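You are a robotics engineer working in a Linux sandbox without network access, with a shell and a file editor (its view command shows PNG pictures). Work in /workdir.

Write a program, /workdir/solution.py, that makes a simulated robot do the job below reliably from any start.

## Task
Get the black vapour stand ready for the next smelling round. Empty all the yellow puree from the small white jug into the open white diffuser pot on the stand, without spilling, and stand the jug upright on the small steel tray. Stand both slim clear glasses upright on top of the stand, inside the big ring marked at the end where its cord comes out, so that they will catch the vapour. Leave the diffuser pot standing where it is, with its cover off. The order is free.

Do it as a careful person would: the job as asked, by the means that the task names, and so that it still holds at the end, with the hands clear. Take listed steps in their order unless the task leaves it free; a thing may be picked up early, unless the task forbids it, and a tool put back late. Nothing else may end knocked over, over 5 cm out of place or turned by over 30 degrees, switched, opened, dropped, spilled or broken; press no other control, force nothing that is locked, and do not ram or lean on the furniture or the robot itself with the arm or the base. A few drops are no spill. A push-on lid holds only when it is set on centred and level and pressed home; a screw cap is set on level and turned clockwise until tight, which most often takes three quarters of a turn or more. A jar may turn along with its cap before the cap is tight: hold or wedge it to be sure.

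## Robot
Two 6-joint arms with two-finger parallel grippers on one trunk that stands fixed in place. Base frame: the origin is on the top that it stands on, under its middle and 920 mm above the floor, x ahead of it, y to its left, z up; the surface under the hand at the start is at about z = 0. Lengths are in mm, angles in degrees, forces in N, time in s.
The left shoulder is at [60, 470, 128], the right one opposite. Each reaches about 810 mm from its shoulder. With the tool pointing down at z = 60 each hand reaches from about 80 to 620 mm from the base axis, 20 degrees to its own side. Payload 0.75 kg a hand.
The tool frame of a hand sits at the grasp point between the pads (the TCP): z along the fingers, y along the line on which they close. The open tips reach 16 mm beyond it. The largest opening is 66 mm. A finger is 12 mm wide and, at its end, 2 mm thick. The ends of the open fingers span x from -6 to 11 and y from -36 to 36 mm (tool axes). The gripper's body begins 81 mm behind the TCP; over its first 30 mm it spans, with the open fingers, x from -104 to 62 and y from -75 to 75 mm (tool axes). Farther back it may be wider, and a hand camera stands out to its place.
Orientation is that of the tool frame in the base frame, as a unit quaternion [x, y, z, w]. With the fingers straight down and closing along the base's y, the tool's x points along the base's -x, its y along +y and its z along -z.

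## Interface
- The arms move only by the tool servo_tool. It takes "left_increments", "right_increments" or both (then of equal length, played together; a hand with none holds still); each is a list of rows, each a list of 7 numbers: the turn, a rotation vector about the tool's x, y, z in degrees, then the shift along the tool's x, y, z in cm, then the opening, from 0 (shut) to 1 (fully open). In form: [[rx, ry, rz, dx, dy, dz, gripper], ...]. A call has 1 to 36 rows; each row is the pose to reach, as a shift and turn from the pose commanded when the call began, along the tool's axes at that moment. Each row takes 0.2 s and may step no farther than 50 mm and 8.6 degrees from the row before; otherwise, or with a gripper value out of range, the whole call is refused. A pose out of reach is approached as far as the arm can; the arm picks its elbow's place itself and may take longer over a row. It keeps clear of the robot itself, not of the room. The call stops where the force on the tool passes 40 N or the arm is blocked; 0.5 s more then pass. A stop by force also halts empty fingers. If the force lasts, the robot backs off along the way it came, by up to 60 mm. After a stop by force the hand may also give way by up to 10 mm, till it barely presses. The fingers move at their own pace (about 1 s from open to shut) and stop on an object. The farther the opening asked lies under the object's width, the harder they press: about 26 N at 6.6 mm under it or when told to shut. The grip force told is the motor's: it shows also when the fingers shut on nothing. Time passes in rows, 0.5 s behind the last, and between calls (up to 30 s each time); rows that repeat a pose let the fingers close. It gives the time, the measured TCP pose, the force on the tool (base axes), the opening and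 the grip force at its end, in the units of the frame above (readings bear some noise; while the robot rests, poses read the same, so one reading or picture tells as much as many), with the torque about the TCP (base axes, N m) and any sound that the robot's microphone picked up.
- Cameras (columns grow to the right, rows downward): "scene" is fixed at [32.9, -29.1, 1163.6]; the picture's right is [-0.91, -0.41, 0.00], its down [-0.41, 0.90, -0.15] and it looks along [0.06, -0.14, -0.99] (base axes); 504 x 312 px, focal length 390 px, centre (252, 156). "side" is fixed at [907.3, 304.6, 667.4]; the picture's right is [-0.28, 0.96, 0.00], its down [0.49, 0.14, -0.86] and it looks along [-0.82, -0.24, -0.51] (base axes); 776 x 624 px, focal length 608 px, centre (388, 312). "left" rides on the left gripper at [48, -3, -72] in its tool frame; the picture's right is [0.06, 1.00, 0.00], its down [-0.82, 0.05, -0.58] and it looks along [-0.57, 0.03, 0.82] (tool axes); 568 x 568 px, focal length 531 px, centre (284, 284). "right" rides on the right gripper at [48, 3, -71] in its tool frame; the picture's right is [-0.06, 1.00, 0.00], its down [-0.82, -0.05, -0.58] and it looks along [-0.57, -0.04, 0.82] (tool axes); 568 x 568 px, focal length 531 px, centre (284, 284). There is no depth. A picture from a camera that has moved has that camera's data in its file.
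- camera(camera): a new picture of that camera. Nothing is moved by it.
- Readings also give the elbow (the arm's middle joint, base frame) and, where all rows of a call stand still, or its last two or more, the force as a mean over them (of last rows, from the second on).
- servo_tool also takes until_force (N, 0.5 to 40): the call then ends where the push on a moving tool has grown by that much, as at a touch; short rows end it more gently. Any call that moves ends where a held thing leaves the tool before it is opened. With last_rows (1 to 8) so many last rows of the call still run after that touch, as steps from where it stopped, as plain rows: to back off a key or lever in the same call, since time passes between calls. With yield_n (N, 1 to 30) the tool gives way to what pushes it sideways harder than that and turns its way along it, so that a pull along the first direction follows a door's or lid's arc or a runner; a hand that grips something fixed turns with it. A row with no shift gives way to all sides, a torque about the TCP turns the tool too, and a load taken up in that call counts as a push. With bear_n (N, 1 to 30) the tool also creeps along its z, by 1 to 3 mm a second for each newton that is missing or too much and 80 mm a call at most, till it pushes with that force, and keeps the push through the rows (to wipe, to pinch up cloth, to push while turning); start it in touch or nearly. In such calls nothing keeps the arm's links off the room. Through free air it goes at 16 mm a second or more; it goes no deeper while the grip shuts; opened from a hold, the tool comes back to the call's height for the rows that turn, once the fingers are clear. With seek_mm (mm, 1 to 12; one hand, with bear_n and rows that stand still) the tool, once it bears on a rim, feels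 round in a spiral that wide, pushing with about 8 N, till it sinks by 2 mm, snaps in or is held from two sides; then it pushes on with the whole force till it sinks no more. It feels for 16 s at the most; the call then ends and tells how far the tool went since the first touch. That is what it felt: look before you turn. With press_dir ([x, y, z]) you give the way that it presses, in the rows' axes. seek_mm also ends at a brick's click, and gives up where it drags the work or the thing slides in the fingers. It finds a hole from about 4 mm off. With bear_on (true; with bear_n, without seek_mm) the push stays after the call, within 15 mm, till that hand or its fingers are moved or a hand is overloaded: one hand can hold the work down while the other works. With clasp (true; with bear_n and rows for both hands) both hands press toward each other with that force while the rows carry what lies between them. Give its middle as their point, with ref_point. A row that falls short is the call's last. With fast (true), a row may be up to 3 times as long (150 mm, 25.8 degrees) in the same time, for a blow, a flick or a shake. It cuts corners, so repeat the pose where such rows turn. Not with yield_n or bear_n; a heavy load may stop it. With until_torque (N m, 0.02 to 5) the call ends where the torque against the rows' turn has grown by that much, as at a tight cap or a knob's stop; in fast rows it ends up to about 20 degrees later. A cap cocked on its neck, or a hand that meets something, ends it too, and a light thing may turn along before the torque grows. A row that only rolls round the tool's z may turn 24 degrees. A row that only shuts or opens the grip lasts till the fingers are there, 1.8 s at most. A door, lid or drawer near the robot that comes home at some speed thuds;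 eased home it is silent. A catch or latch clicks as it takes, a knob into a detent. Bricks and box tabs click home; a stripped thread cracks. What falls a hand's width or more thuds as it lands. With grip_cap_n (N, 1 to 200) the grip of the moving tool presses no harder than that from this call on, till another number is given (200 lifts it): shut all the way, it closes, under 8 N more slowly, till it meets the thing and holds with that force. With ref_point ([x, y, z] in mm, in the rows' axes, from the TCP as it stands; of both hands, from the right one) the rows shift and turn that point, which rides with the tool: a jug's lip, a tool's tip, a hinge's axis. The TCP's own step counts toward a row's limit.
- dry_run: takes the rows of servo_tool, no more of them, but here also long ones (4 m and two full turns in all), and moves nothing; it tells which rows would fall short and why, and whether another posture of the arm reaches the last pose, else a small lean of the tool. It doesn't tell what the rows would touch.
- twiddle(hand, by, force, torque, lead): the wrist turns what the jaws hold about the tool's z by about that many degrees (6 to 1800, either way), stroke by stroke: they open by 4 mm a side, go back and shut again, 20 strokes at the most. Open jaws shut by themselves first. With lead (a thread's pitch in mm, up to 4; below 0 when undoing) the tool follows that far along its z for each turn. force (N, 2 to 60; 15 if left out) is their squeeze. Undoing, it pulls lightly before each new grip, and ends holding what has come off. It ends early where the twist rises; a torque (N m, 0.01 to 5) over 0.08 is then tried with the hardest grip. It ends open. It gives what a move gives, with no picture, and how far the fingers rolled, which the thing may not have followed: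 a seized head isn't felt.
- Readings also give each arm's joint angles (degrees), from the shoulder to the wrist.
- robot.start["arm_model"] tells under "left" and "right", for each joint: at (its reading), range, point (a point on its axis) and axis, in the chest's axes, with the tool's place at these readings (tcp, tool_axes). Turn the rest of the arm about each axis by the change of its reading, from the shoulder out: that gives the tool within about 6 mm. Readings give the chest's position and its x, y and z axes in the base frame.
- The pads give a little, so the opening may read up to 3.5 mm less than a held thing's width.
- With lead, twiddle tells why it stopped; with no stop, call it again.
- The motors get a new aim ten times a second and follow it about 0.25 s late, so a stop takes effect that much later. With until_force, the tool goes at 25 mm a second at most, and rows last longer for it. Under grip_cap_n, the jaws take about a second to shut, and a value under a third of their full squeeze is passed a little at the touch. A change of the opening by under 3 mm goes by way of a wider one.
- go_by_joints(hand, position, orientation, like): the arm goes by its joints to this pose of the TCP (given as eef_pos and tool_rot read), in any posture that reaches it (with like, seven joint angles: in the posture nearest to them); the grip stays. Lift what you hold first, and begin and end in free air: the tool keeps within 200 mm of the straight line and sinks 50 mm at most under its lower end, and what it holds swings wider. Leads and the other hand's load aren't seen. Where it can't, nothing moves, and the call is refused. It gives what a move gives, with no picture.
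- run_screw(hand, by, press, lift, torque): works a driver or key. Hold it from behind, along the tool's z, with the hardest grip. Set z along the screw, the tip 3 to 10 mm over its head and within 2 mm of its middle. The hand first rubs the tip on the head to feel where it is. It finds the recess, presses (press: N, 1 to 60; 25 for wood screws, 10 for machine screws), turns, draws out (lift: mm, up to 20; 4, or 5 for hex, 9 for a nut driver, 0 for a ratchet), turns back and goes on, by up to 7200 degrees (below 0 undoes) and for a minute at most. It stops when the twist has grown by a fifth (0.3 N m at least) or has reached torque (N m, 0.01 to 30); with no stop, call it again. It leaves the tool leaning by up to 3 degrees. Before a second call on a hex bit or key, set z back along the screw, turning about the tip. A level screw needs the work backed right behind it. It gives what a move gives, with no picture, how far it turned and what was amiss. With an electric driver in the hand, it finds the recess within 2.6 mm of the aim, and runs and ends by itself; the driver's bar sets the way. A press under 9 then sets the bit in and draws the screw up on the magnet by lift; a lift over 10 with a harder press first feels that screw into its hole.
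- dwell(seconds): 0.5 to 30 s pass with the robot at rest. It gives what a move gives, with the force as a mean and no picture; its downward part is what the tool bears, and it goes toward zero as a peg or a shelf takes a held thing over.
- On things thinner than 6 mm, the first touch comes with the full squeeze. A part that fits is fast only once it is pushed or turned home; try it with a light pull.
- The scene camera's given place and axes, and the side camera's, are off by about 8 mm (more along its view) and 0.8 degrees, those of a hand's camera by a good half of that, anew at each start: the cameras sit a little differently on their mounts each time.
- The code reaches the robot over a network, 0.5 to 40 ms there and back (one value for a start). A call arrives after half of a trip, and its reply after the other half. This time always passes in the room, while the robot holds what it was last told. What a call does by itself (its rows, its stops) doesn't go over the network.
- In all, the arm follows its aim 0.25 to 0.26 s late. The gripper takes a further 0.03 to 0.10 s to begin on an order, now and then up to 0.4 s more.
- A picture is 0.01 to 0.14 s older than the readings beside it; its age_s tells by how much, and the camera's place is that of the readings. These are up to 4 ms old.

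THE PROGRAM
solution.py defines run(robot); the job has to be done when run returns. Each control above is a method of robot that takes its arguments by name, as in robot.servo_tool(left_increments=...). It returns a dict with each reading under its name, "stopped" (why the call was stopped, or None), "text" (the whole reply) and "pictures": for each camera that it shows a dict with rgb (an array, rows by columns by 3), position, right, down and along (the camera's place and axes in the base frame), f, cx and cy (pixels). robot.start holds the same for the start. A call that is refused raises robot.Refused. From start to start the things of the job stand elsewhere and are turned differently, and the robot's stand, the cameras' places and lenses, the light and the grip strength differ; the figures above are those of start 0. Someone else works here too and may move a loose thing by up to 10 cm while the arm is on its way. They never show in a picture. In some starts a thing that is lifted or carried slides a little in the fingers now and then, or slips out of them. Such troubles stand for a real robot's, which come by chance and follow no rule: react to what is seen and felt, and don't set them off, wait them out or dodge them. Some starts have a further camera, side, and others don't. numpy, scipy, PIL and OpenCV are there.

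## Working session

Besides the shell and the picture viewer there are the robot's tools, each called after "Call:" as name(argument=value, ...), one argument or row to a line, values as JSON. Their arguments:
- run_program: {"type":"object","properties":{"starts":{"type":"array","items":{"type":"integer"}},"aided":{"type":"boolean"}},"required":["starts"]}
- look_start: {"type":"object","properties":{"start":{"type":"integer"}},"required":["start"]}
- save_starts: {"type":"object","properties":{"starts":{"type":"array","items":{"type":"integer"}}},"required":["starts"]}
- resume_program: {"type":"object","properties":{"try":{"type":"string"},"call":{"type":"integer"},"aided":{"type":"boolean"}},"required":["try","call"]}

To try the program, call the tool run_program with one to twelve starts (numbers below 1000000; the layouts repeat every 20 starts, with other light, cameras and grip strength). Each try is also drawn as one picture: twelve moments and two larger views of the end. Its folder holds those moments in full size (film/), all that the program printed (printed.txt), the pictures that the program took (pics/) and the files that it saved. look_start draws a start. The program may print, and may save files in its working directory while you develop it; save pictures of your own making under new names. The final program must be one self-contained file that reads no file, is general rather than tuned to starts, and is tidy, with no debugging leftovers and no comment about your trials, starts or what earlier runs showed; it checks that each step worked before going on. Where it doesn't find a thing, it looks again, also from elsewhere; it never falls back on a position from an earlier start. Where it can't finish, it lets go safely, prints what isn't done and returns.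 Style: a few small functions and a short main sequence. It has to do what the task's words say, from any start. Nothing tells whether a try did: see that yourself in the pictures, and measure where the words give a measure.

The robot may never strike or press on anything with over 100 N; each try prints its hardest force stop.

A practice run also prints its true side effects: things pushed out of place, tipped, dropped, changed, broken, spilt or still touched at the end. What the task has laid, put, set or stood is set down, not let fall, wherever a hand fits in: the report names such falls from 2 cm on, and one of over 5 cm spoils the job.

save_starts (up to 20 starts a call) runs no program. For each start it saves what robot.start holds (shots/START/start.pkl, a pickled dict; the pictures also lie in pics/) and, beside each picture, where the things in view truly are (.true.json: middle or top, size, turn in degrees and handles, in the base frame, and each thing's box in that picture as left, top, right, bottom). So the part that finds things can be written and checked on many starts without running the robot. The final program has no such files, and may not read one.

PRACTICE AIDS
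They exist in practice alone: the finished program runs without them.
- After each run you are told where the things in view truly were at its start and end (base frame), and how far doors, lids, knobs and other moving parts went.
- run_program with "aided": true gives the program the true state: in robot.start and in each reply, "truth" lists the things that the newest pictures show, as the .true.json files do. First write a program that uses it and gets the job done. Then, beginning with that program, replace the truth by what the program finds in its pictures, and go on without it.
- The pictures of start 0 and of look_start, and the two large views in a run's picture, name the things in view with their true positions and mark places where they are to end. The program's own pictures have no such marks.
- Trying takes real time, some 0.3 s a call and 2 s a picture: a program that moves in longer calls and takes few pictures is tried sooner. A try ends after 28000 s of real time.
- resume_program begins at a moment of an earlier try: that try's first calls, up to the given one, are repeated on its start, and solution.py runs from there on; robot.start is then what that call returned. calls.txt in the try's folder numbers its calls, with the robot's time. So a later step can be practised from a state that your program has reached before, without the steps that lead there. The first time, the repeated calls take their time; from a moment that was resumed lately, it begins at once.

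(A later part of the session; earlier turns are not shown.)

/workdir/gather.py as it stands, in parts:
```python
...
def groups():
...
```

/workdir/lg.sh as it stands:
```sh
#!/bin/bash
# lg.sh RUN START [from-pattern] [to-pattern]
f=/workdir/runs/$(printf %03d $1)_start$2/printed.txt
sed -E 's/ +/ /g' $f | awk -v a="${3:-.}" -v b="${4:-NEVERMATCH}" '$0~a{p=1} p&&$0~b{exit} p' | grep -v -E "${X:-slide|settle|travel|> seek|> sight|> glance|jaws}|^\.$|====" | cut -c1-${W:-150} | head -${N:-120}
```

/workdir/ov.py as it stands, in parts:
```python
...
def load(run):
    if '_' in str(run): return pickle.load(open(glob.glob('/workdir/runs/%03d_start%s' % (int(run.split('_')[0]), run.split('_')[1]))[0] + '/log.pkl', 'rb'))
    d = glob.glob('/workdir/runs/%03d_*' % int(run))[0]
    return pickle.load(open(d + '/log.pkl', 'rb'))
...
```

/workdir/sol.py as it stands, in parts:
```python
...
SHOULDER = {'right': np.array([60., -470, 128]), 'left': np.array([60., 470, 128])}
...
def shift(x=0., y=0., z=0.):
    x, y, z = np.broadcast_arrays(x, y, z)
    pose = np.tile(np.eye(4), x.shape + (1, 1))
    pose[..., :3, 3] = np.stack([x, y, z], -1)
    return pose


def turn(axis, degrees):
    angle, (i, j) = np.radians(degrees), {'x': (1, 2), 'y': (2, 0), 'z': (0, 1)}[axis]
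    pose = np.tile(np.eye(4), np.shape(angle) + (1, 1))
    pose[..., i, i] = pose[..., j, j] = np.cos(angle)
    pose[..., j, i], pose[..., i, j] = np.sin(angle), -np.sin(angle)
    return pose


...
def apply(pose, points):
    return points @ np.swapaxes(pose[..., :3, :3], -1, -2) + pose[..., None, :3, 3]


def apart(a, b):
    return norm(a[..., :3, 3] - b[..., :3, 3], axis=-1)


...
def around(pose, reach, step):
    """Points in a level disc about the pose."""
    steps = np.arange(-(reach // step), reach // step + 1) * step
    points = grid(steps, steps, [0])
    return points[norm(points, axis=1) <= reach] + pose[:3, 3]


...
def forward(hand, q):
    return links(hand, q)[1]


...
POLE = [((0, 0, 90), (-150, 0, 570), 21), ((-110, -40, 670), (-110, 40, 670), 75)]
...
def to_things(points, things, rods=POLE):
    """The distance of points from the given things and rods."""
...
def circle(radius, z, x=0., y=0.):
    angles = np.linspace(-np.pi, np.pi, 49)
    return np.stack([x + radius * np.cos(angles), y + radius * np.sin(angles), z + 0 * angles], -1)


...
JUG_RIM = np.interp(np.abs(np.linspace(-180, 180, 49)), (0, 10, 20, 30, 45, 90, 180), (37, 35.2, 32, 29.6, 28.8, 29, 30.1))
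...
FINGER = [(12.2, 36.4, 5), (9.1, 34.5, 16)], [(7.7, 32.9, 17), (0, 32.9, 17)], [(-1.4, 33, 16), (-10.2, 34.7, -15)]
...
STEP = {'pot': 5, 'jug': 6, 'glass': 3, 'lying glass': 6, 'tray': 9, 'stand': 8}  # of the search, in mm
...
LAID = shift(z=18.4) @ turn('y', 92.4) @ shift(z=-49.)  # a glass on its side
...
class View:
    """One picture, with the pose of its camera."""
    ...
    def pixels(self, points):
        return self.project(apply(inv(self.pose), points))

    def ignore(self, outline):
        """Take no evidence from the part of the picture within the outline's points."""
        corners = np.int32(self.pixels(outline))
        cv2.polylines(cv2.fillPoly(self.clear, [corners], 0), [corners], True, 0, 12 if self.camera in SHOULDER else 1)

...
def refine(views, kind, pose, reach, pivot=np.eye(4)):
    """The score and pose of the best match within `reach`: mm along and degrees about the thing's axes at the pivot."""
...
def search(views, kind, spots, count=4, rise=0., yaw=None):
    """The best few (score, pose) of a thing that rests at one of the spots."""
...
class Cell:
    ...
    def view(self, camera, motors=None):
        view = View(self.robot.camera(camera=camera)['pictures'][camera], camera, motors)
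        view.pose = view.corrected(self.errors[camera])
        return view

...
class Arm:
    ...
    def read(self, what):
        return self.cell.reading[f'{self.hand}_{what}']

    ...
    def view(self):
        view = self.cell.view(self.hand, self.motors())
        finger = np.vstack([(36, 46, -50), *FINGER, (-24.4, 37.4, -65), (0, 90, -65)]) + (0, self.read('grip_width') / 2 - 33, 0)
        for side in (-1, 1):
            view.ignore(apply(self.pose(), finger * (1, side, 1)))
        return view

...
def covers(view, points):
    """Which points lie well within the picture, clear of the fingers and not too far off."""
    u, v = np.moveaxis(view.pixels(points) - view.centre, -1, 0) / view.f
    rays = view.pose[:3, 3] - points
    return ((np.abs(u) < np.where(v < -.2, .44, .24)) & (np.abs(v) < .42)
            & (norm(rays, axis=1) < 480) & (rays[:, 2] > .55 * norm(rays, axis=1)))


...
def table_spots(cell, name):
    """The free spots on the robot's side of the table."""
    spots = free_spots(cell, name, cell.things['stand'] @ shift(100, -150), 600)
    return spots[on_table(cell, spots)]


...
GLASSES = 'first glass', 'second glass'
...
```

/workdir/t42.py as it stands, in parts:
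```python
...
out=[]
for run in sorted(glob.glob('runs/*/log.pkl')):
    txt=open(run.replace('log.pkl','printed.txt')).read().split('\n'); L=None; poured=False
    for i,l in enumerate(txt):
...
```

View /workdir/v/full.png

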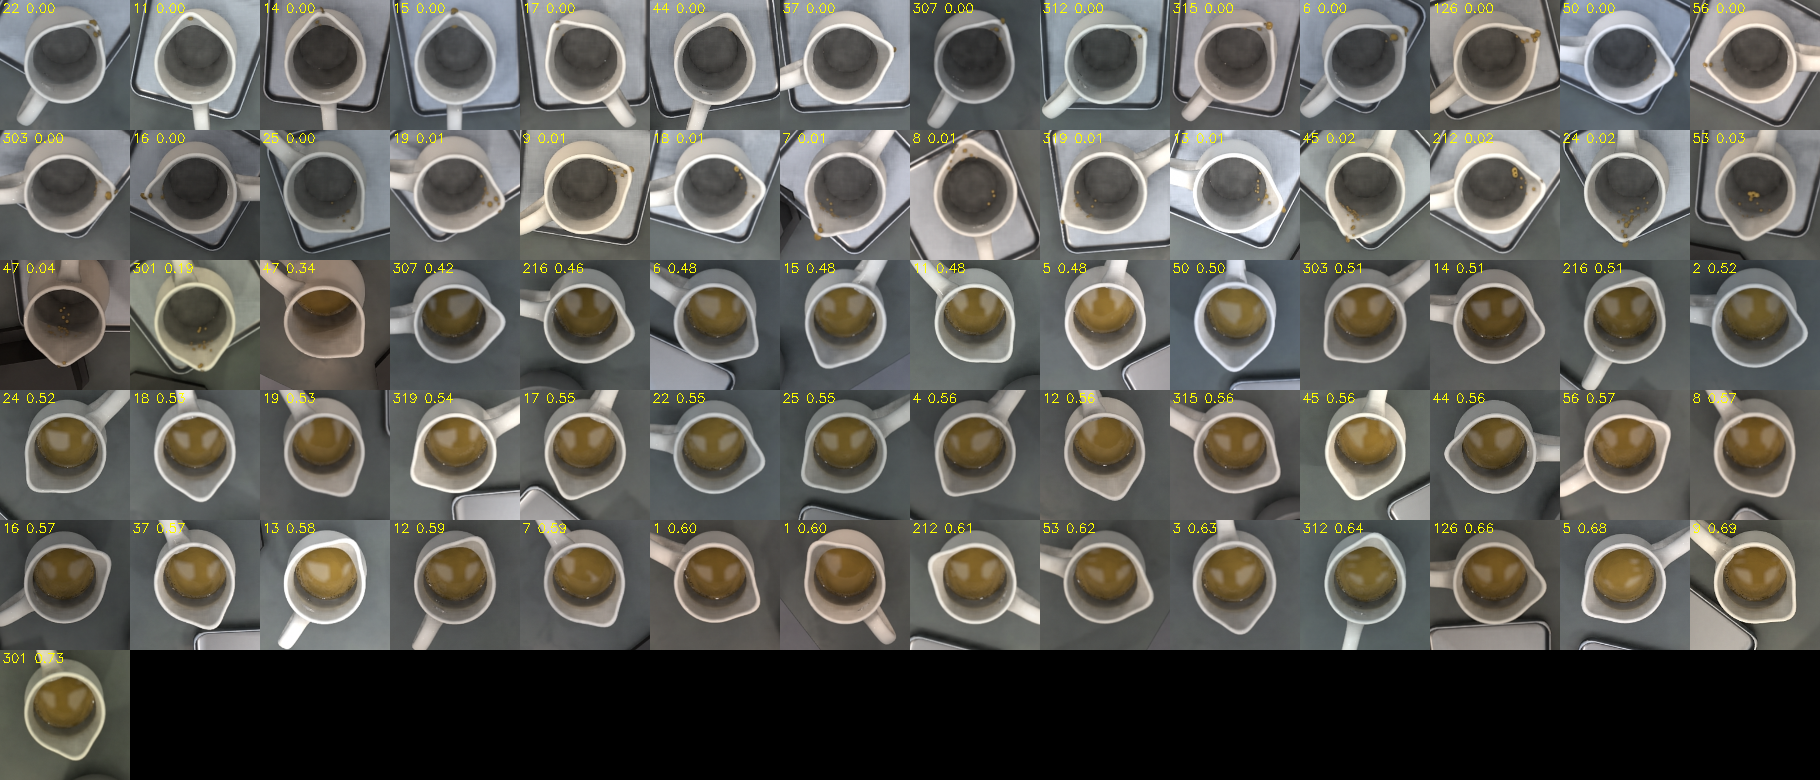

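```bash
cd /workdir && cat > t44.py <<'E'
import pickle,cv2,numpy as np
from sol import *
np.set_printoptions(precision=2,suppress=True,linewidth=200)
def mk(d):
    rgb=cv2.imdecode(d['jpg'],1)[...,::-1].copy(); T=d['told']
    v=View(dict(rgb=rgb,right=T[:3,0],down=T[:3,1],along=T[:3,2],position=T[:3,3],f=d['f'],cx=d['centre'][0]+.5,cy=d['centre'][1]+.5),d['camera'],d['motors']); v.pose=d['pose']; return v
def share(view,jug,k):
    rim, mouth = (cv2.remap(view.rgb, np.float32(view.pixels(apply(jug, points)))[None], None, cv2.INTER_LINEAR)[0] + 10.
                  for points in (circle(JUG_RIM, 100), around(shift(z=100.), 25, 1)))
    red, green, blue = (mouth / np.median(rim, 0)).T
    return (blue < k * np.minimum(red, green)).mean()
if __name__=='__main__':
  F=pickle.load(open('full.pkl','rb'))
  for k in (.7,.75,.8,.85):
    r=[(share(mk(f['d']),f['jug'],k),f['said'] and not (f['run'].endswith('301') and f['poured']),f['run']) for f in F]
    print(k,'empty',np.sort([a for a,b,_ in r if not b])[-8:],'full',np.sort([a for a,b,_ in r if b])[:8], [n for a,b,n in sorted(r) if b][:3])
E
python3 t44.py
cat > t45.py <<'E'
import glob,re,pickle,numpy as np
from t44 import *
out=[]
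for run in sorted(glob.glob('runs/*/log.pkl')):
    if int(run.split('/')[1][:3])<13: continue
    txt=open(run.replace('log.pkl','printed.txt')).read().split('\n'); L=None
    for i,l in enumerate(txt):
        m=re.search(r'search \[((?:\w+@\d+ ?)+)\] (pot|tray|jug) arr(2121|665|1481) -> \[\[([\d.]+) \(([-\d.]+) ([-\d.]+) ([-\d.]+) y([-\d]+)',l)
        if not m: continue
        if L is None: L=pickle.load(open(run,'rb'))
        ks=[int(x.split('@')[1]) for x in m.group(1).split()]
        if max(ks)>=len(L['views']): continue
        x,y,z,yaw=map(float,m.groups()[4:])
        out.append(dict(run=run.split('/')[1],name=m.group(2),ds=[L['views'][k] for k in ks],ks=ks,score=float(m.group(4)),pose=shift(x,y,z)@turn('z',yaw)))
pickle.dump(out,open('glance.pkl','wb'))
for n in ('pot','tray','jug'): print(n,np.sort([o['score'] for o in out if o['name']==n]), sum(len(o['ds'])==1 for o in out if o['name']==n))
E
python3 t45.py
```

```text
0.7 empty [0.01 0.01 0.01 0.01 0.01 0.01 0.01 0.02] full [0.19 0.2  0.23 0.35 0.37 0.37 0.38 0.38] ['017_start47', '052_start303', '041_start7']
0.75 empty [0.01 0.01 0.01 0.02 0.02 0.02 0.02 0.02] full [0.2  0.22 0.25 0.39 0.41 0.41 0.42 0.44] ['017_start47', '052_start303', '041_start7']
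0.8 empty [0.02 0.02 0.02 0.02 0.02 0.02 0.03 0.03] full [0.22 0.23 0.26 0.44 0.46 0.47 0.47 0.48] ['017_start47', '052_start303', '041_start7']
0.85 empty [0.03 0.03 0.03 0.03 0.03 0.03 0.04 0.05] full [0.24 0.24 0.29 0.49 0.5  0.52 0.53 0.53] ['017_start47', '052_start303', '041_start7']
pot [0.28 0.29 0.33 0.38 0.39 0.39 0.39 0.39 0.39 0.4  0.4  0.4  0.4  0.4  0.4  0.42 0.42 0.44 0.49 0.51 0.51 0.51 0.52 0.52 0.52 0.52 0.54 0.54 0.55 0.56 0.56 0.58 0.58 0.59 0.59 0.6  0.6  0.6  0.6
 0.61 0.61 0.62 0.62 0.65 0.66 0.66 0.66 0.66 0.66 0.66 0.68 0.73] 6
tray [0.15 0.22 0.22 0.24 0.24 0.25 0.25 0.25 0.25 0.27 0.27 0.27 0.27 0.28 0.28 0.28 0.28 0.28 0.28 0.28 0.29 0.29 0.29 0.29 0.29 0.3  0.3  0.3  0.3  0.31 0.31 0.31 0.31 0.32 0.32 0.32 0.33 0.33 0.33
 0.33 0.33 0.34 0.34 0.34 0.34 0.34 0.34 0.34 0.34 0.34 0.34 0.35 0.35 0.35 0.37 0.37 0.37 0.37 0.37 0.37 0.38 0.38 0.38 0.38 0.38 0.38 0.38 0.39 0.39 0.39 0.39 0.39 0.4  0.4  0.4  0.41 0.41 0.41
 0.41 0.41 0.41 0.41 0.41 0.41 0.41 0.41 0.41 0.42 0.42 0.42 0.42 0.42 0.42 0.43 0.43 0.43 0.43 0.44 0.44 0.44 0.44 0.44 0.44 0.44 0.44 0.45 0.45 0.45 0.45 0.45 0.45 0.45 0.46 0.46 0.46 0.46 0.46
 0.47 0.47 0.47 0.47 0.47 0.48 0.48 0.48 0.48 0.49 0.49 0.49 0.49 0.49 0.49 0.49 0.49 0.49 0.49 0.5  0.5  0.5  0.5  0.5  0.5  0.5  0.5  0.5  0.51 0.51 0.51 0.51 0.51 0.51 0.52 0.52 0.52 0.53 0.53
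 0.53 0.53 0.53 0.53 0.54 0.54 0.54 0.54 0.55 0.55 0.55 0.56 0.56 0.56 0.56 0.57 0.57 0.57 0.57 0.58 0.61 0.61 0.62 0.62 0.63 0.64] 24
jug [0.21 0.26 0.28 0.28 0.29 0.3  0.31 0.31 0.31 0.33 0.34 0.34 0.34 0.34 0.35 0.35 0.36 0.36 0.36 0.37 0.38 0.39 0.39 0.4  0.42 0.45 0.45 0.45 0.46 0.46 0.47 0.47 0.47 0.48 0.48 0.48 0.49 0.49 0.5
 0.52 0.52 0.53 0.55 0.55 0.56 0.57 0.57 0.57 0.58 0.59 0.6  0.6  0.6  0.6  0.61 0.61 0.61 0.61 0.61 0.62 0.62 0.62 0.63 0.63 0.63 0.63 0.63 0.64 0.65 0.65 0.65 0.65 0.66 0.66 0.67 0.67 0.67 0.68
 0.69 0.7 ] 10
```

```bash
cd /workdir && nproc && cat > t46.py <<'E'
import pickle,numpy as np,multiprocessing as mp
from t44 import *
cv2.setNumThreads(1)
G=pickle.load(open('glance.pkl','rb'))
def one(i):
    g=G[i]; kind=g['name']; rng=np.random.default_rng(i); res=[]
    views=[mk(d) for d in g['ds']]
    for v,d in zip(views,g['ds']):
        for name,grip,tool in d['held']: v.ignore(apply(tool@inv(grip),circle(42,100)))
    last=g['ds'][0]['things'][kind]
    true=last if apart(last,g['pose'])<15 or not g['run'].startswith('052') else g['pose']
    for vs in ([views] + ([views[:1]] if len(views)>1 else [])):
        here=refine(vs,kind,true,(4,4,0,0,0,0))[0]
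        s0,p0=search(vs,kind,around(true,130,STEP[kind]))[0]
        a,r=rng.uniform(0,6.28),rng.uniform(15,100); stale=shift(r*np.cos(a),r*np.sin(a))@true
        s1,p1=search(vs,kind,around(stale,130,STEP[kind]))[0]; h1=refine(vs,kind,stale,(4,4,0,0,0,0))[0]
        res.append((g['run'],g['ks'][0],kind,len(vs),here,s0,apart(p0,true),h1,s1,apart(p1,true)))
    return res
if __name__=='__main__':
    with mp.Pool(4) as p: R=sum(p.map(one,range(len(G)),4),[])
    pickle.dump(R,open('glance_res.pkl','wb'))
E
OMP_NUM_THREADS=1 timeout 570 python3 t46.py; ls -la glance_res.pkl
```

```text
2multiprocessing.pool.RemoteTraceback: 
"""
Traceback (most recent call last):
  File "/workdir/t46.py", line 10, in one
    last=g['ds'][0]['things'][kind]
         ~~~~~~~~~~~~~~~~~~~~^^^^^^
KeyError: 'jug'
"""

The above exception was the direct cause of the following exception:

Traceback (most recent call last):
  File "/workdir/t46.py", line 20, in <module>
    with mp.Pool(4) as p: R=sum(p.map(one,range(len(G)),4),[])
                                ~~~~~^^^^^^^^^^^^^^^^^^^^^
KeyError: 'jug'
ls: cannot access 'glance_res.pkl': No such file or directory
```

```bash
cd /workdir && sed -i "s/last=g\['ds'\]\[0\]\['things'\]\[kind\]/last=g['ds'][0]['things'].get(kind,g['pose'])/; s/mp.Pool(4)/mp.Pool(2)/" t46.py && OMP_NUM_THREADS=1 timeout 575 python3 t46.py; ls -la glance_res.pkl
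cat > t47.py <<'E'
import pickle,numpy as np
np.set_printoptions(precision=2,suppress=True,linewidth=220)
R=pickle.load(open('glance_res.pkl','rb'))
for kind in ('pot','tray','jug'):
    for n in (1,2):
        r=[x for x in R if x[2]==kind and x[3]==n]; a=np.array([x[4:] for x in r])
        here,s0,d0,h1,s1,d1=a.T
        print(kind,n,len(r),'\n  here',np.sort(here)[:14],'\n  wrong best (score, gain, dist):',[(round(s,2),round(s-h,2),round(d)) for s,h,d in zip(s0,here,d0) if d>8][:25])
        print('  stale-place score top',np.sort(h1)[-8:],'\n  stale found',(d1<10).sum(),'gain low',np.sort((s1-h1)[d1<10])[:10],'score low',np.sort(s1[d1<10])[:10],'\n  stale wrong',[(round(s,2),round(s-h,2)) for s,h,d in zip(s1,h1,d1) if d>=10][:25])
E
python3 t47.py | sed 's/np.float64//g'
```

```text
-rw-r--r-- 1 agent agent 80524 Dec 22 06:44 glance_res.pkl
pot 1 52 
  here [0.02 0.15 0.18 0.23 0.25 0.25 0.25 0.26 0.26 0.26 0.26 0.29 0.3  0.31] 
  wrong best (score, gain, dist): [((0.11), (0.09), 33)]
  stale-place score top [0.09 0.11 0.13 0.14 0.18 0.18 0.2  0.23] 
  stale found 51 gain low [0.13 0.15 0.16 0.18 0.2  0.22 0.22 0.23 0.24 0.25] score low [0.16 0.17 0.23 0.24 0.25 0.25 0.25 0.25 0.26 0.27] 
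  stale wrong [((0.11), (0.11))]
pot 2 46 
  here [0.28 0.29 0.34 0.38 0.39 0.39 0.39 0.39 0.4  0.4  0.4  0.4  0.4  0.42] 
  wrong best (score, gain, dist): []
  stale-place score top [0.05 0.06 0.07 0.1  0.11 0.12 0.13 0.47] 
  stale found 46 gain low [0.02 0.28 0.28 0.3  0.32 0.35 0.35 0.36 0.37 0.38] score low [0.28 0.29 0.33 0.38 0.39 0.39 0.39 0.39 0.4  0.4 ] 
  stale wrong []
tray 1 182 
  here [0.03 0.07 0.08 0.11 0.12 0.18 0.18 0.18 0.21 0.21 0.21 0.22 0.23 0.24] 
  wrong best (score, gain, dist): [((0.1), (0.02), 55), ((0.17), (0.05), 132), ((0.36), (0.07), 19), ((0.46), (0.02), 10), ((0.3), (0.06), 111), ((0.27), (0.09), 36), ((0.45), (-0.02), 8), ((0.24), (0.2), 18), ((0.22), (0.1), 74), ((0.27), (-0.05), 11), ((0.4), (0.02), 10), ((0.32), (0.03), 8), ((0.33), (0.09), 57), ((0.33), (0.06), 11), ((0.32), (-0.0), 12), ((0.2), (-0.01), 46), ((0.19), (-0.03), 20), ((0.34), (0.08), 16), ((0.3), (0.03), 9), ((0.29), (0.05), 51), ((0.36), (-0.1), 35), ((0.54), (0.12), 9), ((0.26), (-0.03), 26), ((0.59), (0.11), 9), ((0.44), (0.05), 13)]
  stale-place score top [0.35 0.36 0.37 0.37 0.4  0.43 0.47 0.47] 
  stale found 162 gain low [0.01 0.03 0.04 0.04 0.08 0.09 0.09 0.11 0.12 0.14] score low [0.22 0.23 0.24 0.25 0.25 0.25 0.26 0.26 0.27 0.27] 
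  stale wrong [((0.18), (0.16)), ((0.17), (0.1)), ((0.16), (0.09)), ((0.36), (0.37)), ((0.34), (0.26)), ((0.19), (0.15)), ((0.22), (0.11)), ((0.28), (0.31)), ((0.35), (0.28)), ((0.33), (0.33)), ((0.29), (0.21)), ((0.42), (0.31)), ((0.26), (0.2)), ((0.3), (0.19)), ((0.28), (0.23)), ((0.29), (0.26)), ((0.33), (0.07)), ((0.44), (0.36)), ((0.45), (0.43)), ((0.3), (0.07))]
tray 2 158 
  here [0.22 0.24 0.24 0.24 0.24 0.25 0.25 0.26 0.26 0.26 0.26 0.26 0.27 0.28] 
  wrong best (score, gain, dist): [((0.3), (0.04), 10)]
  stale-place score top [0.33 0.34 0.36 0.36 0.38 0.4  0.41 0.42] 
  stale found 155 gain low [0.05 0.06 0.06 0.08 0.09 0.11 0.11 0.12 0.12 0.13] score low [0.19 0.2  0.23 0.24 0.25 0.26 0.26 0.26 0.26 0.26] 
  stale wrong [((0.31), (0.3)), ((0.26), (0.2)), ((0.24), (0.26))]
jug 1 80 
  here [0.   0.06 0.07 0.09 0.1  0.11 0.14 0.17 0.18 0.37 0.42 0.42 0.45 0.46] 
  wrong best (score, gain, dist): [((0.27), (0.16), 62), ((0.28), (0.19), 100), ((0.28), (0.11), 62), ((0.28), (0.17), 100), ((0.2), (0.07), 69), ((0.25), (0.25), 118), ((0.23), (0.16), 60), ((0.23), (0.17), 67), ((0.24), (0.07), 31)]
  stale-place score top [0.11 0.11 0.12 0.12 0.12 0.29 0.52 0.58] 
  stale found 71 gain low [0.04 0.09 0.3  0.32 0.34 0.4  0.42 0.43 0.44 0.44] score low [0.35 0.37 0.42 0.44 0.46 0.47 0.48 0.5  0.5  0.5 ] 
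  stale wrong [((0.25), (0.26)), ((0.32), (0.21)), ((0.23), (0.3)), ((0.24), (0.29)), ((0.22), (0.1)), ((0.27), (0.28)), ((0.22), (0.25)), ((0.31), (0.27)), ((0.24), (0.33))]
jug 2 70 
  here [0.21 0.28 0.28 0.3  0.3  0.31 0.31 0.31 0.32 0.33 0.34 0.34 0.34 0.35] 
  wrong best (score, gain, dist): []
  stale-place score top [0.06 0.06 0.06 0.09 0.11 0.15 0.17 0.43] 
  stale found 70 gain low [0.02 0.19 0.23 0.26 0.27 0.29 0.29 0.29 0.29 0.3 ] score low [0.2  0.21 0.26 0.3  0.3  0.3  0.3  0.31 0.32 0.33] 
  stale wrong []
```

```bash
cd /workdir && cat > t48.py <<'E'
import pickle,numpy as np
np.set_printoptions(precision=2,suppress=True,linewidth=220)
R=pickle.load(open('glance_res.pkl','rb')); G=pickle.load(open('glance.pkl','rb'))
held={(g['run'],g['ks'][0]):bool(g['ds'][0]['held']) for g in G}
for n in (1,2):
    r=[x for x in R if x[2]=='tray' and x[3]==n and held[x[:2]]]
    here,s0,d0,h1,s1,d1=np.array([x[4:] for x in r]).T
    print(n,len(r),'here',np.sort(here)[:14])
    print(' wrong best',[(x[0],x[1],round(x[4],2),round(x[5],2),round(x[6])) for x in r if x[6]>8])
    print(' stale top',np.sort(h1)[-10:],'found',(d1<10).sum(),'gain',np.sort((s1-h1)[d1<10])[:8],'score',np.sort(s1[d1<10])[:8])
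    print(' stale wrong',[(x[0],x[1],round(x[7],2),round(x[8],2),round(x[9])) for x in r if x[9]>=10])
E
python3 t48.py | sed 's/np.float64//g'; W=220 N=60 X='settle|jaws|INHAND' ./lg.sh 52 319 'STALE second' 'NEVER' | sed -n 22,62p
```

```text
1 45 here [0.21 0.24 0.24 0.24 0.26 0.27 0.28 0.29 0.29 0.29 0.34 0.34 0.34 0.36]
 wrong best [('015_start14', 40, (0.29), (0.36), 19), ('016_start17', 40, (0.44), (0.46), 10), ('017_start53', 37, (0.47), (0.45), 8), ('041_start14', 54, (0.24), (0.33), 57), ('047_start212', 45, (0.26), (0.34), 16), ('047_start37', 45, (0.24), (0.29), 51), ('052_start301', 196, (0.42), (0.54), 9), ('052_start301', 275, (0.47), (0.59), 9), ('052_start307', 55, (0.39), (0.45), 10)]
 stale top [0.21 0.21 0.24 0.25 0.26 0.29 0.29 0.32 0.33 0.43] found 41 gain [0.04 0.04 0.14 0.15 0.17 0.19 0.2  0.2 ] score [0.22 0.24 0.25 0.28 0.32 0.33 0.34 0.36]
 stale wrong [('015_start14', 40, (-0.02), (0.36), 23), ('041_start14', 54, (0.07), (0.35), 56), ('047_start212', 45, (0.11), (0.42), 15), ('047_start37', 45, (0.11), (0.3), 39)]
2 39 here [0.25 0.26 0.26 0.28 0.28 0.29 0.29 0.3  0.3  0.33 0.34 0.35 0.35 0.37]
 wrong best [('052_start301', 275, (0.26), (0.3), 10)]
 stale top [0.17 0.18 0.19 0.19 0.19 0.22 0.28 0.3  0.36 0.41] found 39 gain [0.09 0.11 0.11 0.13 0.14 0.16 0.19 0.19] score [0.26 0.27 0.28 0.28 0.28 0.28 0.28 0.32]
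 stale wrong []
 463 633 #402 > move_glass second glass arr468 arr468
 463 633 #402 > grasp right second glass (100.7 -31.0 0.0 y20 t0.0) (3.0 0.0 72.0 y180 t180.0) [84.4 16.4 73.5 -0. 90.2 64.4]
 466 636 #404 go_along travel right 2 [84.4 16.4 73.5 -0. 90.2 64.4] at [104.2 -32.2 194.3]
 468 639 #406 slide to [103.5 -30. 152. ] err [-0.4 -0.5 0.2] F [1.0, 2.6, 4.6] w 65.8
 468 639 #406 > sight right second glass (100.7 -31.0 0.0 y20 t0.0) (3.0 0.0 72.0 y180 t180.0)
 468 640 #407 refine [right@79] glass (100.7 -31.0 0.0 y20 t0.0) [12 12 0] (0.0 0.0 0.0 y0 t0.0) -> [0.70 (100.0 -33.4 0.0 y20 t0.0)]
 470 641 #408 slide to [102.8 -32.4 107. ] err [ 0.5 -0.2 -0.1] F [0.4, 2.7, 5.7] w 65.8
 470 641 #408 > sight right second glass (100.0 -33.4 0.0 y20 t0.0) (3.0 0.0 72.0 y180 t180.0)
 470 642 #409 refine [right@80] glass (100.0 -33.4 0.0 y20 t0.0) [12 12 0] (0.0 0.0 0.0 y0 t0.0) -> [0.58 (100.2 -33.9 0.0 y20 t0.0)]
 472 644 #410 slide to [103. -32.9 72. ] err [ 0.8 -0.4 0.4] F [0.5, 2.7, 4.6] w 65.8
 473 645 #411 > lift right
 475 647 #412 slide to [103.4 -33.6 100.4] err [ -0.9 -4.5 -19.3] F [-1.2, -3.2, -7.1] w 33.7
 477 650 #413 STOPPED stopped in row 9 (right hand): the held thing left the tool; the commanded pose is now the measured one | [5.4, 0.1, 6.5] [0.9, 6.5, 4.9]
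 477 650 #413 ! lift the right hand was stopped: stopped in row 9 (right hand): the held thing left the tool; the commanded pose is now the measured one
 477 650 #413 ! move_glass the right hand was stopped: stopped in row 9 (right hand): the held thing left the tool; the commanded pose is now the measured one
stand the second glass in the ring: the right hand was stopped: stopped in row 9 (right hand): the held thing left the tool; the commanded pose is now the measured one
 477 650 #413 > let_go right
 482 654 #415 slide to [103.8 -27.8 259.3] err [-1.6 -2.6 -0.5] F [-2.2, -17.8, -10.0] w 66.0
 482 654 #416 slide to [103.8 -27.8 259.3] err [-1.5 -2.5 -0.1] F [-3.6, -19.1, -9.8] w 66.0
 484 655 #417 > find second glass
 484 655 #417 > seek second glass [glass lying glass] arr52971
 485 656 #418 go_along travel right 2 [ 81.3 18. 62.5 14.2 105.1 69.4] at [ 77.8 -38.3 235.3]
 485 657 #419 TRUTH aroma glass (138.0, -107.0, 18.0) -149.0 92
 485 657 #419 search [right@81] glass arr1711 -> [[0.21 (106.0 -70.5 0.0 y0 t0.0)] [0.16 (159.6 -75.2 0.0 y0 t0.0)] [0.11 (163.2 3.5 0.0 y0 t0.0)]]
 485 658 #419 search [right@81] lying glass arr458 -> [[0.32 (153.7 -132.1 20.5 y-63 t92.4)] [0.25 (203.7 15.8 20.5 y54 t92.4)] [0.19 (123.2 -89.6 20.5 y-97 t92.4)]]
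 487 660 #420 go_along travel right 2 [ 84. 27.3 47.8 15.5 105.9 88.2] at [ 60.2 7.1 244.9]
 487 661 #421 search [right@82] glass arr745 -> [[0.08 (159.7 29.0 0.0 y0 t0.0)] [0.07 (157.9 47.6 0.0 y0 t0.0)] [0.06 (49.1 55.0 0.0 y0 t0.0)]]
 487 662 #421 search [right@82] lying glass arr215 -> [[0.17 (12.8 -39.7 20.5 y100 t92.4)] [0.15 (37.6 3.5 20.5 y-166 t92.4)] [0.13 (208.1 18.7 20.5 y-25 t92.4)]]
 489 663 #422 go_along travel right 2 [ 77.7 2.1 84.3 14.3 88.9 108. ] at [ 94.7 -78.4 238.2]
 489 664 #423 search [right@83] glass arr1974 -> [[0.24 (223.0 -184.7 0.0 y0 t0.0)] [0.20 (209.4 -177.5 0.0 y0 t0.0)] [0.17 (215.3 -190.3 0.0 y0 t0.0)]]
 489 665 #423 search [right@83] lying glass arr536 -> [[0.50 (241.4 -181.8 24.5 y53 t92.4)] [0.50 (118.0 -64.2 20.5 y121 t92.4)] [0.34 (130.9 -83.5 20.5 y119 t92.4)]]
 491 667 #424 go_along travel right 2 [ 70.7 -10.4 113.6 -0. 76.8 100.7] at [ 157.3 -188.2 158.5]
 491 668 #425 search [right@84] glass arr317 -> [[0.31 (228.4 -208.0 4.0 y0 t0.0)] [0.31 (221.8 -204.1 4.0 y0 t0.0)] [0.31 (210.8 -202.4 4.0 y0 t0.0)]]
 491 669 #425 search [right@84] lying glass arr90 -> [[0.42 (234.7 -187.9 24.5 y61 t92.4)] [0.31 (279.5 -232.0 24.5 y-32 t92.4)] [0.25 (241.6 -186.9 24.5 y78 t92.4)]]
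 491 669 #425 > move_glass second glass arr468 arr468
 491 669 #425 > move_glass second glass arr108 arr108
 491 670 #425 > move_glass second glass arr124 arr124
stand the second glass in the ring: no hand can take the second glass
 491 671 #425 > find second glass
```

```bash
cd /workdir && W=210 N=130 X='settle|jaws|INHAND|sight|refine' ./lg.sh 52 319 'STALE first' 'STALE second' | sed -n '14,62p;108,130p'
```

```text
 253 344 #216 > let_go left
 255 346 #218 slide to [ 59.8 82.8 152. ] err [-0. 0.2 -1.7] F [0.8, -0.8, 3.0] w 66.1
 256 348 #219 slide to [ 59.8 82.8 200. ] err [ -0.3 1.6 -16.8] F [0.1, 1.7, -7.1] w 66.1
 257 348 #220 slide to [ 59.8 82.8 200. ] err [-0.4 -0.5 -6.4] F [0.2, 0.3, -7.4] w 66.1
 258 349 #221 > find first glass
 258 349 #221 > seek first glass [glass lying glass] arr52975
 260 351 #222 go_along travel left 2 [ 87.3 2. 84.5 11.1 83.4 132. ] at [ 41.1 64. 232.2]
 260 352 #223 search [left@55] glass arr2671 -> [[0.69 (88.8 51.4 0.0 y0 t0.0)] [0.23 (158.0 186.5 0.0 y0 t0.0)] [0.20 (157.4 177.3 0.0 y0 t0.0)]]
 264 358 #227 go_along travel left 2 [ 0. -19. 91. 0. 109. 0.] at [306.4 468.6 318.9]
 268 361 #230 go_along travel right 2 [ 81.4 27.6 48.2 0. 104.2 -53.6] at [133.9 5.1 233.3]
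 268 362 #231 search [right@56] glass arr317 -> [[0.70 (91.6 52.9 0.0 y0 t0.0)] [0.34 (96.9 46.3 0.0 y0 t0.0)] [0.21 (74.0 26.9 0.0 y0 t0.0)]]
 268 362 #231 > move_glass first glass arr918 arr918
 268 363 #231 > grasp left first glass (91.6 52.9 0.0 y-120 t0.0) (3.0 0.0 72.0 y180 t180.0) [ 85.9 12. 79.8 0. 88.2 -34.1]
 273 367 #234 go_along travel right 2 [ 0. -19. 91. 0. 109. 0.] at [ 306.7 -468.6 319.3]
 277 370 #237 go_along travel left 2 [ 85.9 12. 79.8 0. 88.2 -34.1] at [ 91.9 53.9 194.4]
 279 372 #239 slide to [ 90.1 50.3 152. ] err [ 0.6 1.1 -1.9] F [0.1, -2.3, 5.5] w 66.1
 281 374 #241 slide to [ 89.7 50. 107. ] err [ 1. 2. -1.2] F [0.2, -2.4, 6.3] w 66.1
 282 376 #243 slide to [89.8 50.4 72. ] err [ 0.8 1.1 -0.9] F [1.3, -3.0, 4.8] w 66.1
 284 378 #244 > lift left
 286 379 #245 slide to [89.6 51.1 98.7] err [ -0.5 4.4 -18.6] F [-0.5, 1.2, -8.3] w 33.8
 288 382 #246 slide to [ 89.6 51.1 236.1] err [ -0.5 -1. -19.2] F [0.5, 2.7, -8.7] w 33.8
 288 382 #246 > put left arr918 arr918
 290 384 #248 go_along travel left 2 [ 63.1 23. 56.4 0.1 100.9 12.9] at [269.9 54.5 228.5]
 290 385 #249 TRUTH aroma glass (264.0, 59.0, 208.0) 20.0 1
 290 386 #249 feel grip [ 0.7 -0.1 71.4] thing (269.2 56.8 157.2 y-51 t1.3)
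 290 386 #249 > set_down left (269.8 55.4 75.0 y-50 t0.0) 16.00
 293 389 #250 STOPPED stopped in row 3 (left hand): the force on the tool passed its limit at 40 N (the readings are from after the stop); the commanded pose is now the measured one | [-2.6, 4.8, -3.4] [-1.0, 1
 293 389 #250 ! set_down the left hand was stopped: stopped in row 3 (left hand): the force on the tool passed its limit at 40 N (the readings are from after the stop); the commanded pose is now the measured on
 293 389 #250 ! put the left hand was stopped: stopped in row 3 (left hand): the force on the tool passed its limit at 40 N (the readings are from after the stop); the commanded pose is now the measured one
 293 389 #250 ! move_glass the left hand was stopped: stopped in row 3 (left hand): the force on the tool passed its limit at 40 N (the readings are from after the stop); the commanded pose is now the measured 
stand the first glass in the ring: the left hand was stopped: stopped in row 3 (left hand): the force on the tool passed its limit at 40 N (the readings are from after the stop); the commanded pose is now the m
 293 389 #250 > put left arr421 arr421
 295 392 #252 go_along travel left 2 [ 85.7 12.1 72.7 0.2 95.6 -34.2] at [ 92.3 48.1 220.1]
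 295 394 #253 TRUTH aroma glass (88.0, 53.0, 202.0) -48.0 7
 295 395 #253 feel grip [-4.1 1.3 71.4] thing (90.0 48.5 148.6 y-120 t2.8)
 295 395 #253 > set_down left (91.3 53.0 0.0 y-120 t0.0) 16.00
 298 398 #254 slide to [ 94.4 55.9 119.4] err [-0.3 -0.2 -1. ] F [0.1, -2.5, 4.6] w 34.2
 299 401 #255 slide to [ 94.4 55.9 107.4] err [ 0.1 1.1 -1.5] F [1.0, -1.8, 5.1] w 34.2
 301 403 #256 slide to [94.4 55.9 95.4] err [ 0.2 1.2 -1.6] F [0.2, -3.5, 4.5] w 34.2
 302 405 #257 slide to [94.4 55.9 86.1] err [-0.1 -0.2 -1.5] F [0.1, -3.0, 5.3] w 34.2
 303 407 #258 slide to [94.4 55.9 82.1] err [-0.1 -0.6 -1.6] F [0.7, -2.2, 5.4] w 34.2
 304 408 #259 slide to [94.4 55.9 78.1] err [-0.2 0.5 -2.2] F [-0.3, -2.5, 5.1] w 34.2
 305 410 #260 slide to [94.4 55.9 74.1] err [ 0.1 0.3 -1.2] F [-0.3, -3.5, 5.5] w 34.2
 306 411 #261 slide to [94.4 55.9 70.1] err [-0. 0.2 -1.5] F [0.9, -2.8, 8.2] w 34.2
 307 412 #262 slide to [94.4 55.9 66.1] err [-0.1 -0.6 2.5] F [1.2, -3.8, 14.7] w 34.2
 307 412 #262 > let_go left
 310 416 #264 slide to [ 95.9 55.3 148.6] err [ -1.6 1.3 -19.3] F [-0.3, -0.2, -8.1] w 66.0
 312 416 #265 slide to [ 95.9 55.3 200. ] err [ -1.2 0.3 -19.4] F [-0.6, 0.8, -8.2] w 66.0
 312 417 #266 slide to [ 95.9 55.3 200. ] err [ 0.1 1.1 -8. ] F [0.1, -3.4, -3.6] w 66.0
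 356 480 #304 slide to [103. 60.7 147. ] err [ -0.4 2.8 -18.9] F [-0.5, 0.2, -8.2] w 65.7
 357 481 #305 slide to [103. 60.7 200. ] err [ -0.2 0.5 -18.3] F [-0.7, 0.6, -7.6] w 65.7
 358 481 #306 slide to [103. 60.7 200. ] err [ 0.6 0.9 -7.7] F [-0.4, -2.3, -4.9] w 65.7
 359 483 #307 > find first glass
 359 483 #307 > seek first glass [glass lying glass] arr52975
 360 484 #308 go_along travel left 2 [ 85.8 16.5 64.7 -5.3 112.8 -20.6] at [105.7 82.4 245.5]
 360 485 #309 TRUTH aroma glass (99.0, 67.0, 49.0) -53.0 0
 360 486 #309 search [left@66] glass arr2240 -> [[0.74 (104.7 65.0 0.0 y0 t0.0)] [0.29 (101.8 52.9 0.0 y0 t0.0)] [0.23 (69.9 -17.5 0.0 y0 t0.0)]]
 360 486 #309 > move_glass first glass arr918 arr918
 360 486 #309 > grasp left first glass (104.7 65.0 0.0 y-80 t0.0) (3.0 0.0 72.0 y180 t180.0) [83.7 9.9 82.7 -0. 87.4 3.7]
 362 488 #310 go_along travel left 2 [83.7 9.9 82.7 -0. 87.4 3.7] at [104.6 60.2 185.8]
 365 490 #312 slide to [105.2 62.1 152. ] err [ 0.3 1.6 -6.8] F [0.1, -9.9, 3.3] w 65.7
 366 491 #313 slide to [105.2 62.1 152. ] err [ 0.1 1.3 -7.3] F [0.0, -0.2, -3.0] w 65.7
 366 491 #314 slide to [105.2 62.1 152. ] err [-0.1 0.5 -6.7] F [1.6, -4.5, -3.5] w 65.7
 367 492 #315 slide to [105.2 62.1 152. ] err [-0. 0.2 -3.9] F [-0.1, 0.9, -8.0] w 65.7
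 368 493 #316 slide to [105.2 62.1 152. ] err [-0.4 -0.4 -0.9] F [-0.4, -3.9, -5.1] w 65.7
 369 496 #318 slide to [104.8 61.5 107. ] err [ 0.2 -2.2 17.6] F [0.2, -2.3, 6.1] w 65.7
 370 497 #319 slide to [104.8 61.5 107. ] err [-0.3 -0.1 6.6] F [0.3, -2.9, 6.0] w 65.7
 371 498 #320 slide to [104.8 61.5 107. ] err [-0.3 -0.1 0.6] F [0.4, 0.0, 3.8] w 65.7
 372 500 #322 slide to [105.4 62. 72. ] err [-0.7 0.2 0.7] F [-0.7, -3.8, 5.7] w 65.7
 374 502 #323 > lift left
 376 505 #324 slide to [104.8 62.4 102.2] err [ -0.7 3.5 -18.3] F [-1.3, -0.5, -8.6] w 34.7
 378 508 #325 slide to [104.8 62.4 237.7] err [ -0.5 -2.5 -18.1] F [-0.2, 0.5, -8.8] w 34.7
```

```bash
cd /workdir && cat > t49.py <<'E'
import pickle,glob,numpy as np,multiprocessing as mp,sys
from t44 import *
cv2.setNumThreads(1)
class C:
    def without(s,*n): return {k:v for k,v in s.things.items() if k not in n}
def one(run):
    L=pickle.load(open(run,'rb')); res=[]
    for k,d in enumerate(L['views']):
        if d['camera'] not in SHOULDER or d['held'] or 'tray' not in d['things'] or 'jug' not in d['things']: continue
        missing=[g for g in GLASSES if g not in d['things']]
        if len(missing)!=1 or k<20: continue
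        c=C(); c.things=d['things']; v=mk(d)
        tool=forward(d['camera'],d['motors']+L['errors'][d['camera']][:6])
        finger = np.vstack([(36, 46, -50), *FINGER, (-24.4, 37.4, -65), (0, 90, -65)])
        for side in (-1,1): v.ignore(apply(tool,finger*(1,side,1)))
        spots=table_spots(c,missing[0]); spots=spots[covers(v,spots+(0,0,98))]
        if len(spots)<10: continue
        _, th = np.unique((spots - spots[0] + .5) // 6, axis=0, return_index=True)
        for s,p in search([v],'lying glass',spots[th])[:3]:
            if s>.3:
                m=(p@inv(LAID))[:3,3]
                res.append((round(float(s),2),run.split('/')[1],k,p,apply(inv(c.things['stand']),m[None])[0].round(),round(float(to_things(m[None]+(0,0,5),{'tray':c.things['tray']},POLE)[0]))))
    return res
if __name__=='__main__':
    runs=[r for r in sorted(glob.glob('runs/*/log.pkl')) if int(r.split('/')[1][:3])>=15]
    with mp.Pool(2) as p: R=sum(p.map(one,runs,1),[])
    pickle.dump(R,open('lying_res.pkl','wb'))
    for r in sorted(R,key=lambda r:-r[0])[:45]: print(r[:3],'in stand',r[4],'to tray',r[5])
    print(len(R))
E
OMP_NUM_THREADS=1 timeout 570 python3 t49.py
```

```text
(0.62, '052_start319', 91) in stand [ 234. -159.    0.] to tray 107
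(0.61, '017_start47', 55) in stand [ 180. -298.    0.] to tray 181
(0.61, '017_start47', 58) in stand [ 179. -297.    0.] to tray 181
(0.61, '017_start47', 61) in stand [ 179. -297.    0.] to tray 181
(0.61, '017_start47', 72) in stand [ 180. -296.    0.] to tray 181
(0.57, '017_start47', 52) in stand [ 180. -296.    0.] to tray 181
(0.57, '041_start7', 103) in stand [ 66. 108.  75.] to tray 279
(0.57, '047_start216', 79) in stand [276. -47.   4.] to tray -5
(0.56, '047_start216', 75) in stand [285. -27.   4.] to tray -5
(0.55, '017_start47', 53) in stand [ 179. -297.    0.] to tray 180
(0.55, '017_start47', 69) in stand [ 69. 106.  75.] to tray 272
(0.54, '017_start47', 59) in stand [ 179. -298.    0.] to tray 181
(0.54, '052_start315', 80) in stand [255. -83.   0.] to tray 42
(0.54, '052_start319', 85) in stand [350. -86.   4.] to tray -5
(0.54, '052_start319', 87) in stand [349. -85.   4.] to tray -5
(0.54, '052_start319', 105) in stand [442. -55.   4.] to tray -5
(0.53, '015_start14', 65) in stand [73. 30. 75.] to tray 231
(0.53, '015_start9', 57) in stand [275. -13.   0.] to tray 39
(0.53, '041_start7', 94) in stand [ 69. 105.  75.] to tray 276
(0.53, '052_start307', 87) in stand [ 59. 149.   0.] to tray 312
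(0.53, '052_start315', 75) in stand [263. -65.   0.] to tray 32
(0.52, '015_start9', 57) in stand [276. -52.   0.] to tray 40
(0.52, '017_start47', 69) in stand [ 18. 150.   0.] to tray 334
(0.52, '052_start307', 87) in stand [ 61. 111.  75.] to tray 280
(0.52, '052_start319', 83) in stand [ 233. -156.    0.] to tray 105
(0.52, '052_start319', 103) in stand [441. -55.   4.] to tray -5
(0.51, '017_start47', 62) in stand [ 179. -297.    0.] to tray 181
(0.51, '041_start7', 94) in stand [ 19. 151.   0.] to tray 339
(0.51, '047_start212', 62) in stand [  7. 148.   0.] to tray 365
(0.51, '047_start212', 67) in stand [357. -24.   4.] to tray -5
(0.51, '047_start37', 62) in stand [210. -36.  75.] to tray 71
(0.5, '017_start47', 73) in stand [ 181. -299.    0.] to tray 183
(0.5, '047_start216', 80) in stand [281. -26.   4.] to tray -5
(0.5, '047_start216', 80) in stand [313.   9.   4.] to tray -5
(0.5, '047_start37', 57) in stand [ 22. 149.   0.] to tray 244
(0.5, '052_start301', 280) in stand [ 70. -18.  75.] to tray 261
(0.5, '052_start312', 85) in stand [  7. 149.   0.] to tray 367
(0.5, '052_start315', 79) in stand [301. -33.   4.] to tray -5
(0.5, '052_start315', 80) in stand [280. -39.   0.] to tray 14
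(0.5, '052_start319', 90) in stand [346. -87.   4.] to tray -5
(0.5, '052_start319', 93) in stand [419. -12.   4.] to tray -5
(0.5, '052_start319', 94) in stand [445. -54.   4.] to tray -5
(0.5, '052_start319', 99) in stand [442. -56.   4.] to tray -5
(0.5, '052_start319', 101) in stand [442. -55.   4.] to tray -5
(0.49, '015_start12', 83) in stand [  3. 148.   0.] to tray 370
688
```

```bash
cd /workdir && cat ov.py | head -50; cat > t50.py <<'E'
import pickle,numpy as np,cv2
from t44 import *
R=sorted(pickle.load(open('lying_res.pkl','rb')),key=lambda r:-r[0]); ims=[]; cache={}; seen={}
for r in R:
    key=(r[1],tuple((r[4]//25).astype(int)))
    seen[key]=seen.get(key,0)+1
    if seen[key]>2: continue
    if r[1] not in cache: cache[r[1]]=pickle.load(open('runs/%s/log.pkl'%r[1],'rb'))['views']
    v=mk(cache[r[1]][r[2]]); m=apply(r[3],np.array([[0,0,49.],[0,0,0],[0,0,98]])); px=v.pixels(m); h=int(max(60,norm(px[1]-px[2])*.8))
    im=(255*(v.rgb[...,::-1]/255.)**.7).astype(np.uint8)
    for p in px[1:]: cv2.circle(im,tuple(map(int,p)),2,(0,0,255),-1)
    im=cv2.resize(cv2.getRectSubPix(im,(2*h,2*h),tuple(map(float,px[0]))),(230,230))
    cv2.putText(im,'%s v%d %.2f'%(r[1][9:],r[2],r[0]),(2,14),0,.5,(0,255,255),1); ims.append(im)
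    if len(ims)==32: break
cv2.imwrite('v/ly.png',np.vstack([np.hstack(ims[i:i+8]) for i in range(0,32,8)]))
E
python3 t50.py
```

```text
"""overlay: python3 ov.py RUN n n n ... -> v/ov.png"""
import sys, pickle, glob, cv2, numpy as np
exec(open('/workdir/sol.py').read())
def load(run):
    if '_' in str(run): return pickle.load(open(glob.glob('/workdir/runs/%03d_start%s' % (int(run.split('_')[0]), run.split('_')[1]))[0] + '/log.pkl', 'rb'))
    d = glob.glob('/workdir/runs/%03d_*' % int(run))[0]
    return pickle.load(open(d + '/log.pkl', 'rb'))
def mkview(r):
    rgb = cv2.imdecode(r['jpg'], 1)[..., ::-1].copy(); T = r['told']
    v = View(dict(rgb=rgb, right=T[:3,0], down=T[:3,1], along=T[:3,2], position=T[:3,3], f=r['f'], cx=r['centre'][0]+.5, cy=r['centre'][1]+.5), r['camera'], r['motors'])
    v.pose = r['pose']; return v
def _ig(view,tool,w):
    finger = np.vstack([(36, 46, -50), *FINGER, (-24.4, 37.4, -65), (0, 90, -65)]) + (0, w / 2 - 33, 0)
    for side in (-1, 1): view.ignore(apply(tool, finger * (1, side, 1)))
View.ignore_fingers=_ig
def draw(im, v, kind, pose, col=(0,0,255), s=1):
    for sort, w, _, pts in LOOKS[kind]:
        rel = inv(v.pose) @ pose
        if (apply(rel, pts[0][:, :3])[:,2] < 20).any(): continue
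        for u in v.trace(rel, pts)[0]:
            if np.abs(u).max() < 5000: cv2.circle(im, (int((u[0]+.5)*s*16), int((u[1]+.5)*s*16)), 20, col, -1, cv2.LINE_AA, 4)
def bright(rgb, g=.65):
    return np.ascontiguousarray((255*(rgb[..., ::-1]/255.)**g).astype(np.uint8))
def sheet(ims, cols=3, size=568):
    ims = [cv2.resize(i, (size, int(i.shape[0]*size/i.shape[1]))) for i in ims]
    ims = [np.pad(i, ((0, size-i.shape[0]), (0,0), (0,0))) for i in ims]
    cols = min(cols, len(ims))
    while len(ims) % cols: ims.append(0*ims[0])
    return np.vstack([np.hstack(ims[k:k+cols]) for k in range(0, len(ims), cols)])
if __name__ == '__main__':
    L = load(sys.argv[1]); ims = []
    for n in map(int, sys.argv[2:]):
        r = L['views'][n]; v = mkview(r); im = bright(v.rgb)
        held = [h[0] for h in r['held']]
        for name, pose in r['things'].items():
            if kind_of(name) in LOOKS and name not in held:
                draw(im, v, kind_of(name) if pose[2,2]>.5 or 'glass' not in name else 'lying glass', pose)
                if name == 'jug': draw(im, v, 'handle', pose, (0,255,0))
        for name, grip, tool in r['held']:
            draw(im, v, kind_of(name), tool @ inv(grip), (255,0,255))
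            if name == 'jug': draw(im, v, 'handle', tool @ inv(grip), (0,255,0))
        cv2.putText(im, '%s %d' % (r['camera'], n), (5, 20), 0, .7, (0,255,255), 2); ims.append(im)
    cv2.imwrite('/workdir/v/ov.png', sheet(ims, 3 if len(ims) != 4 else 2, 568 if len(ims) <= 6 else 420))
```

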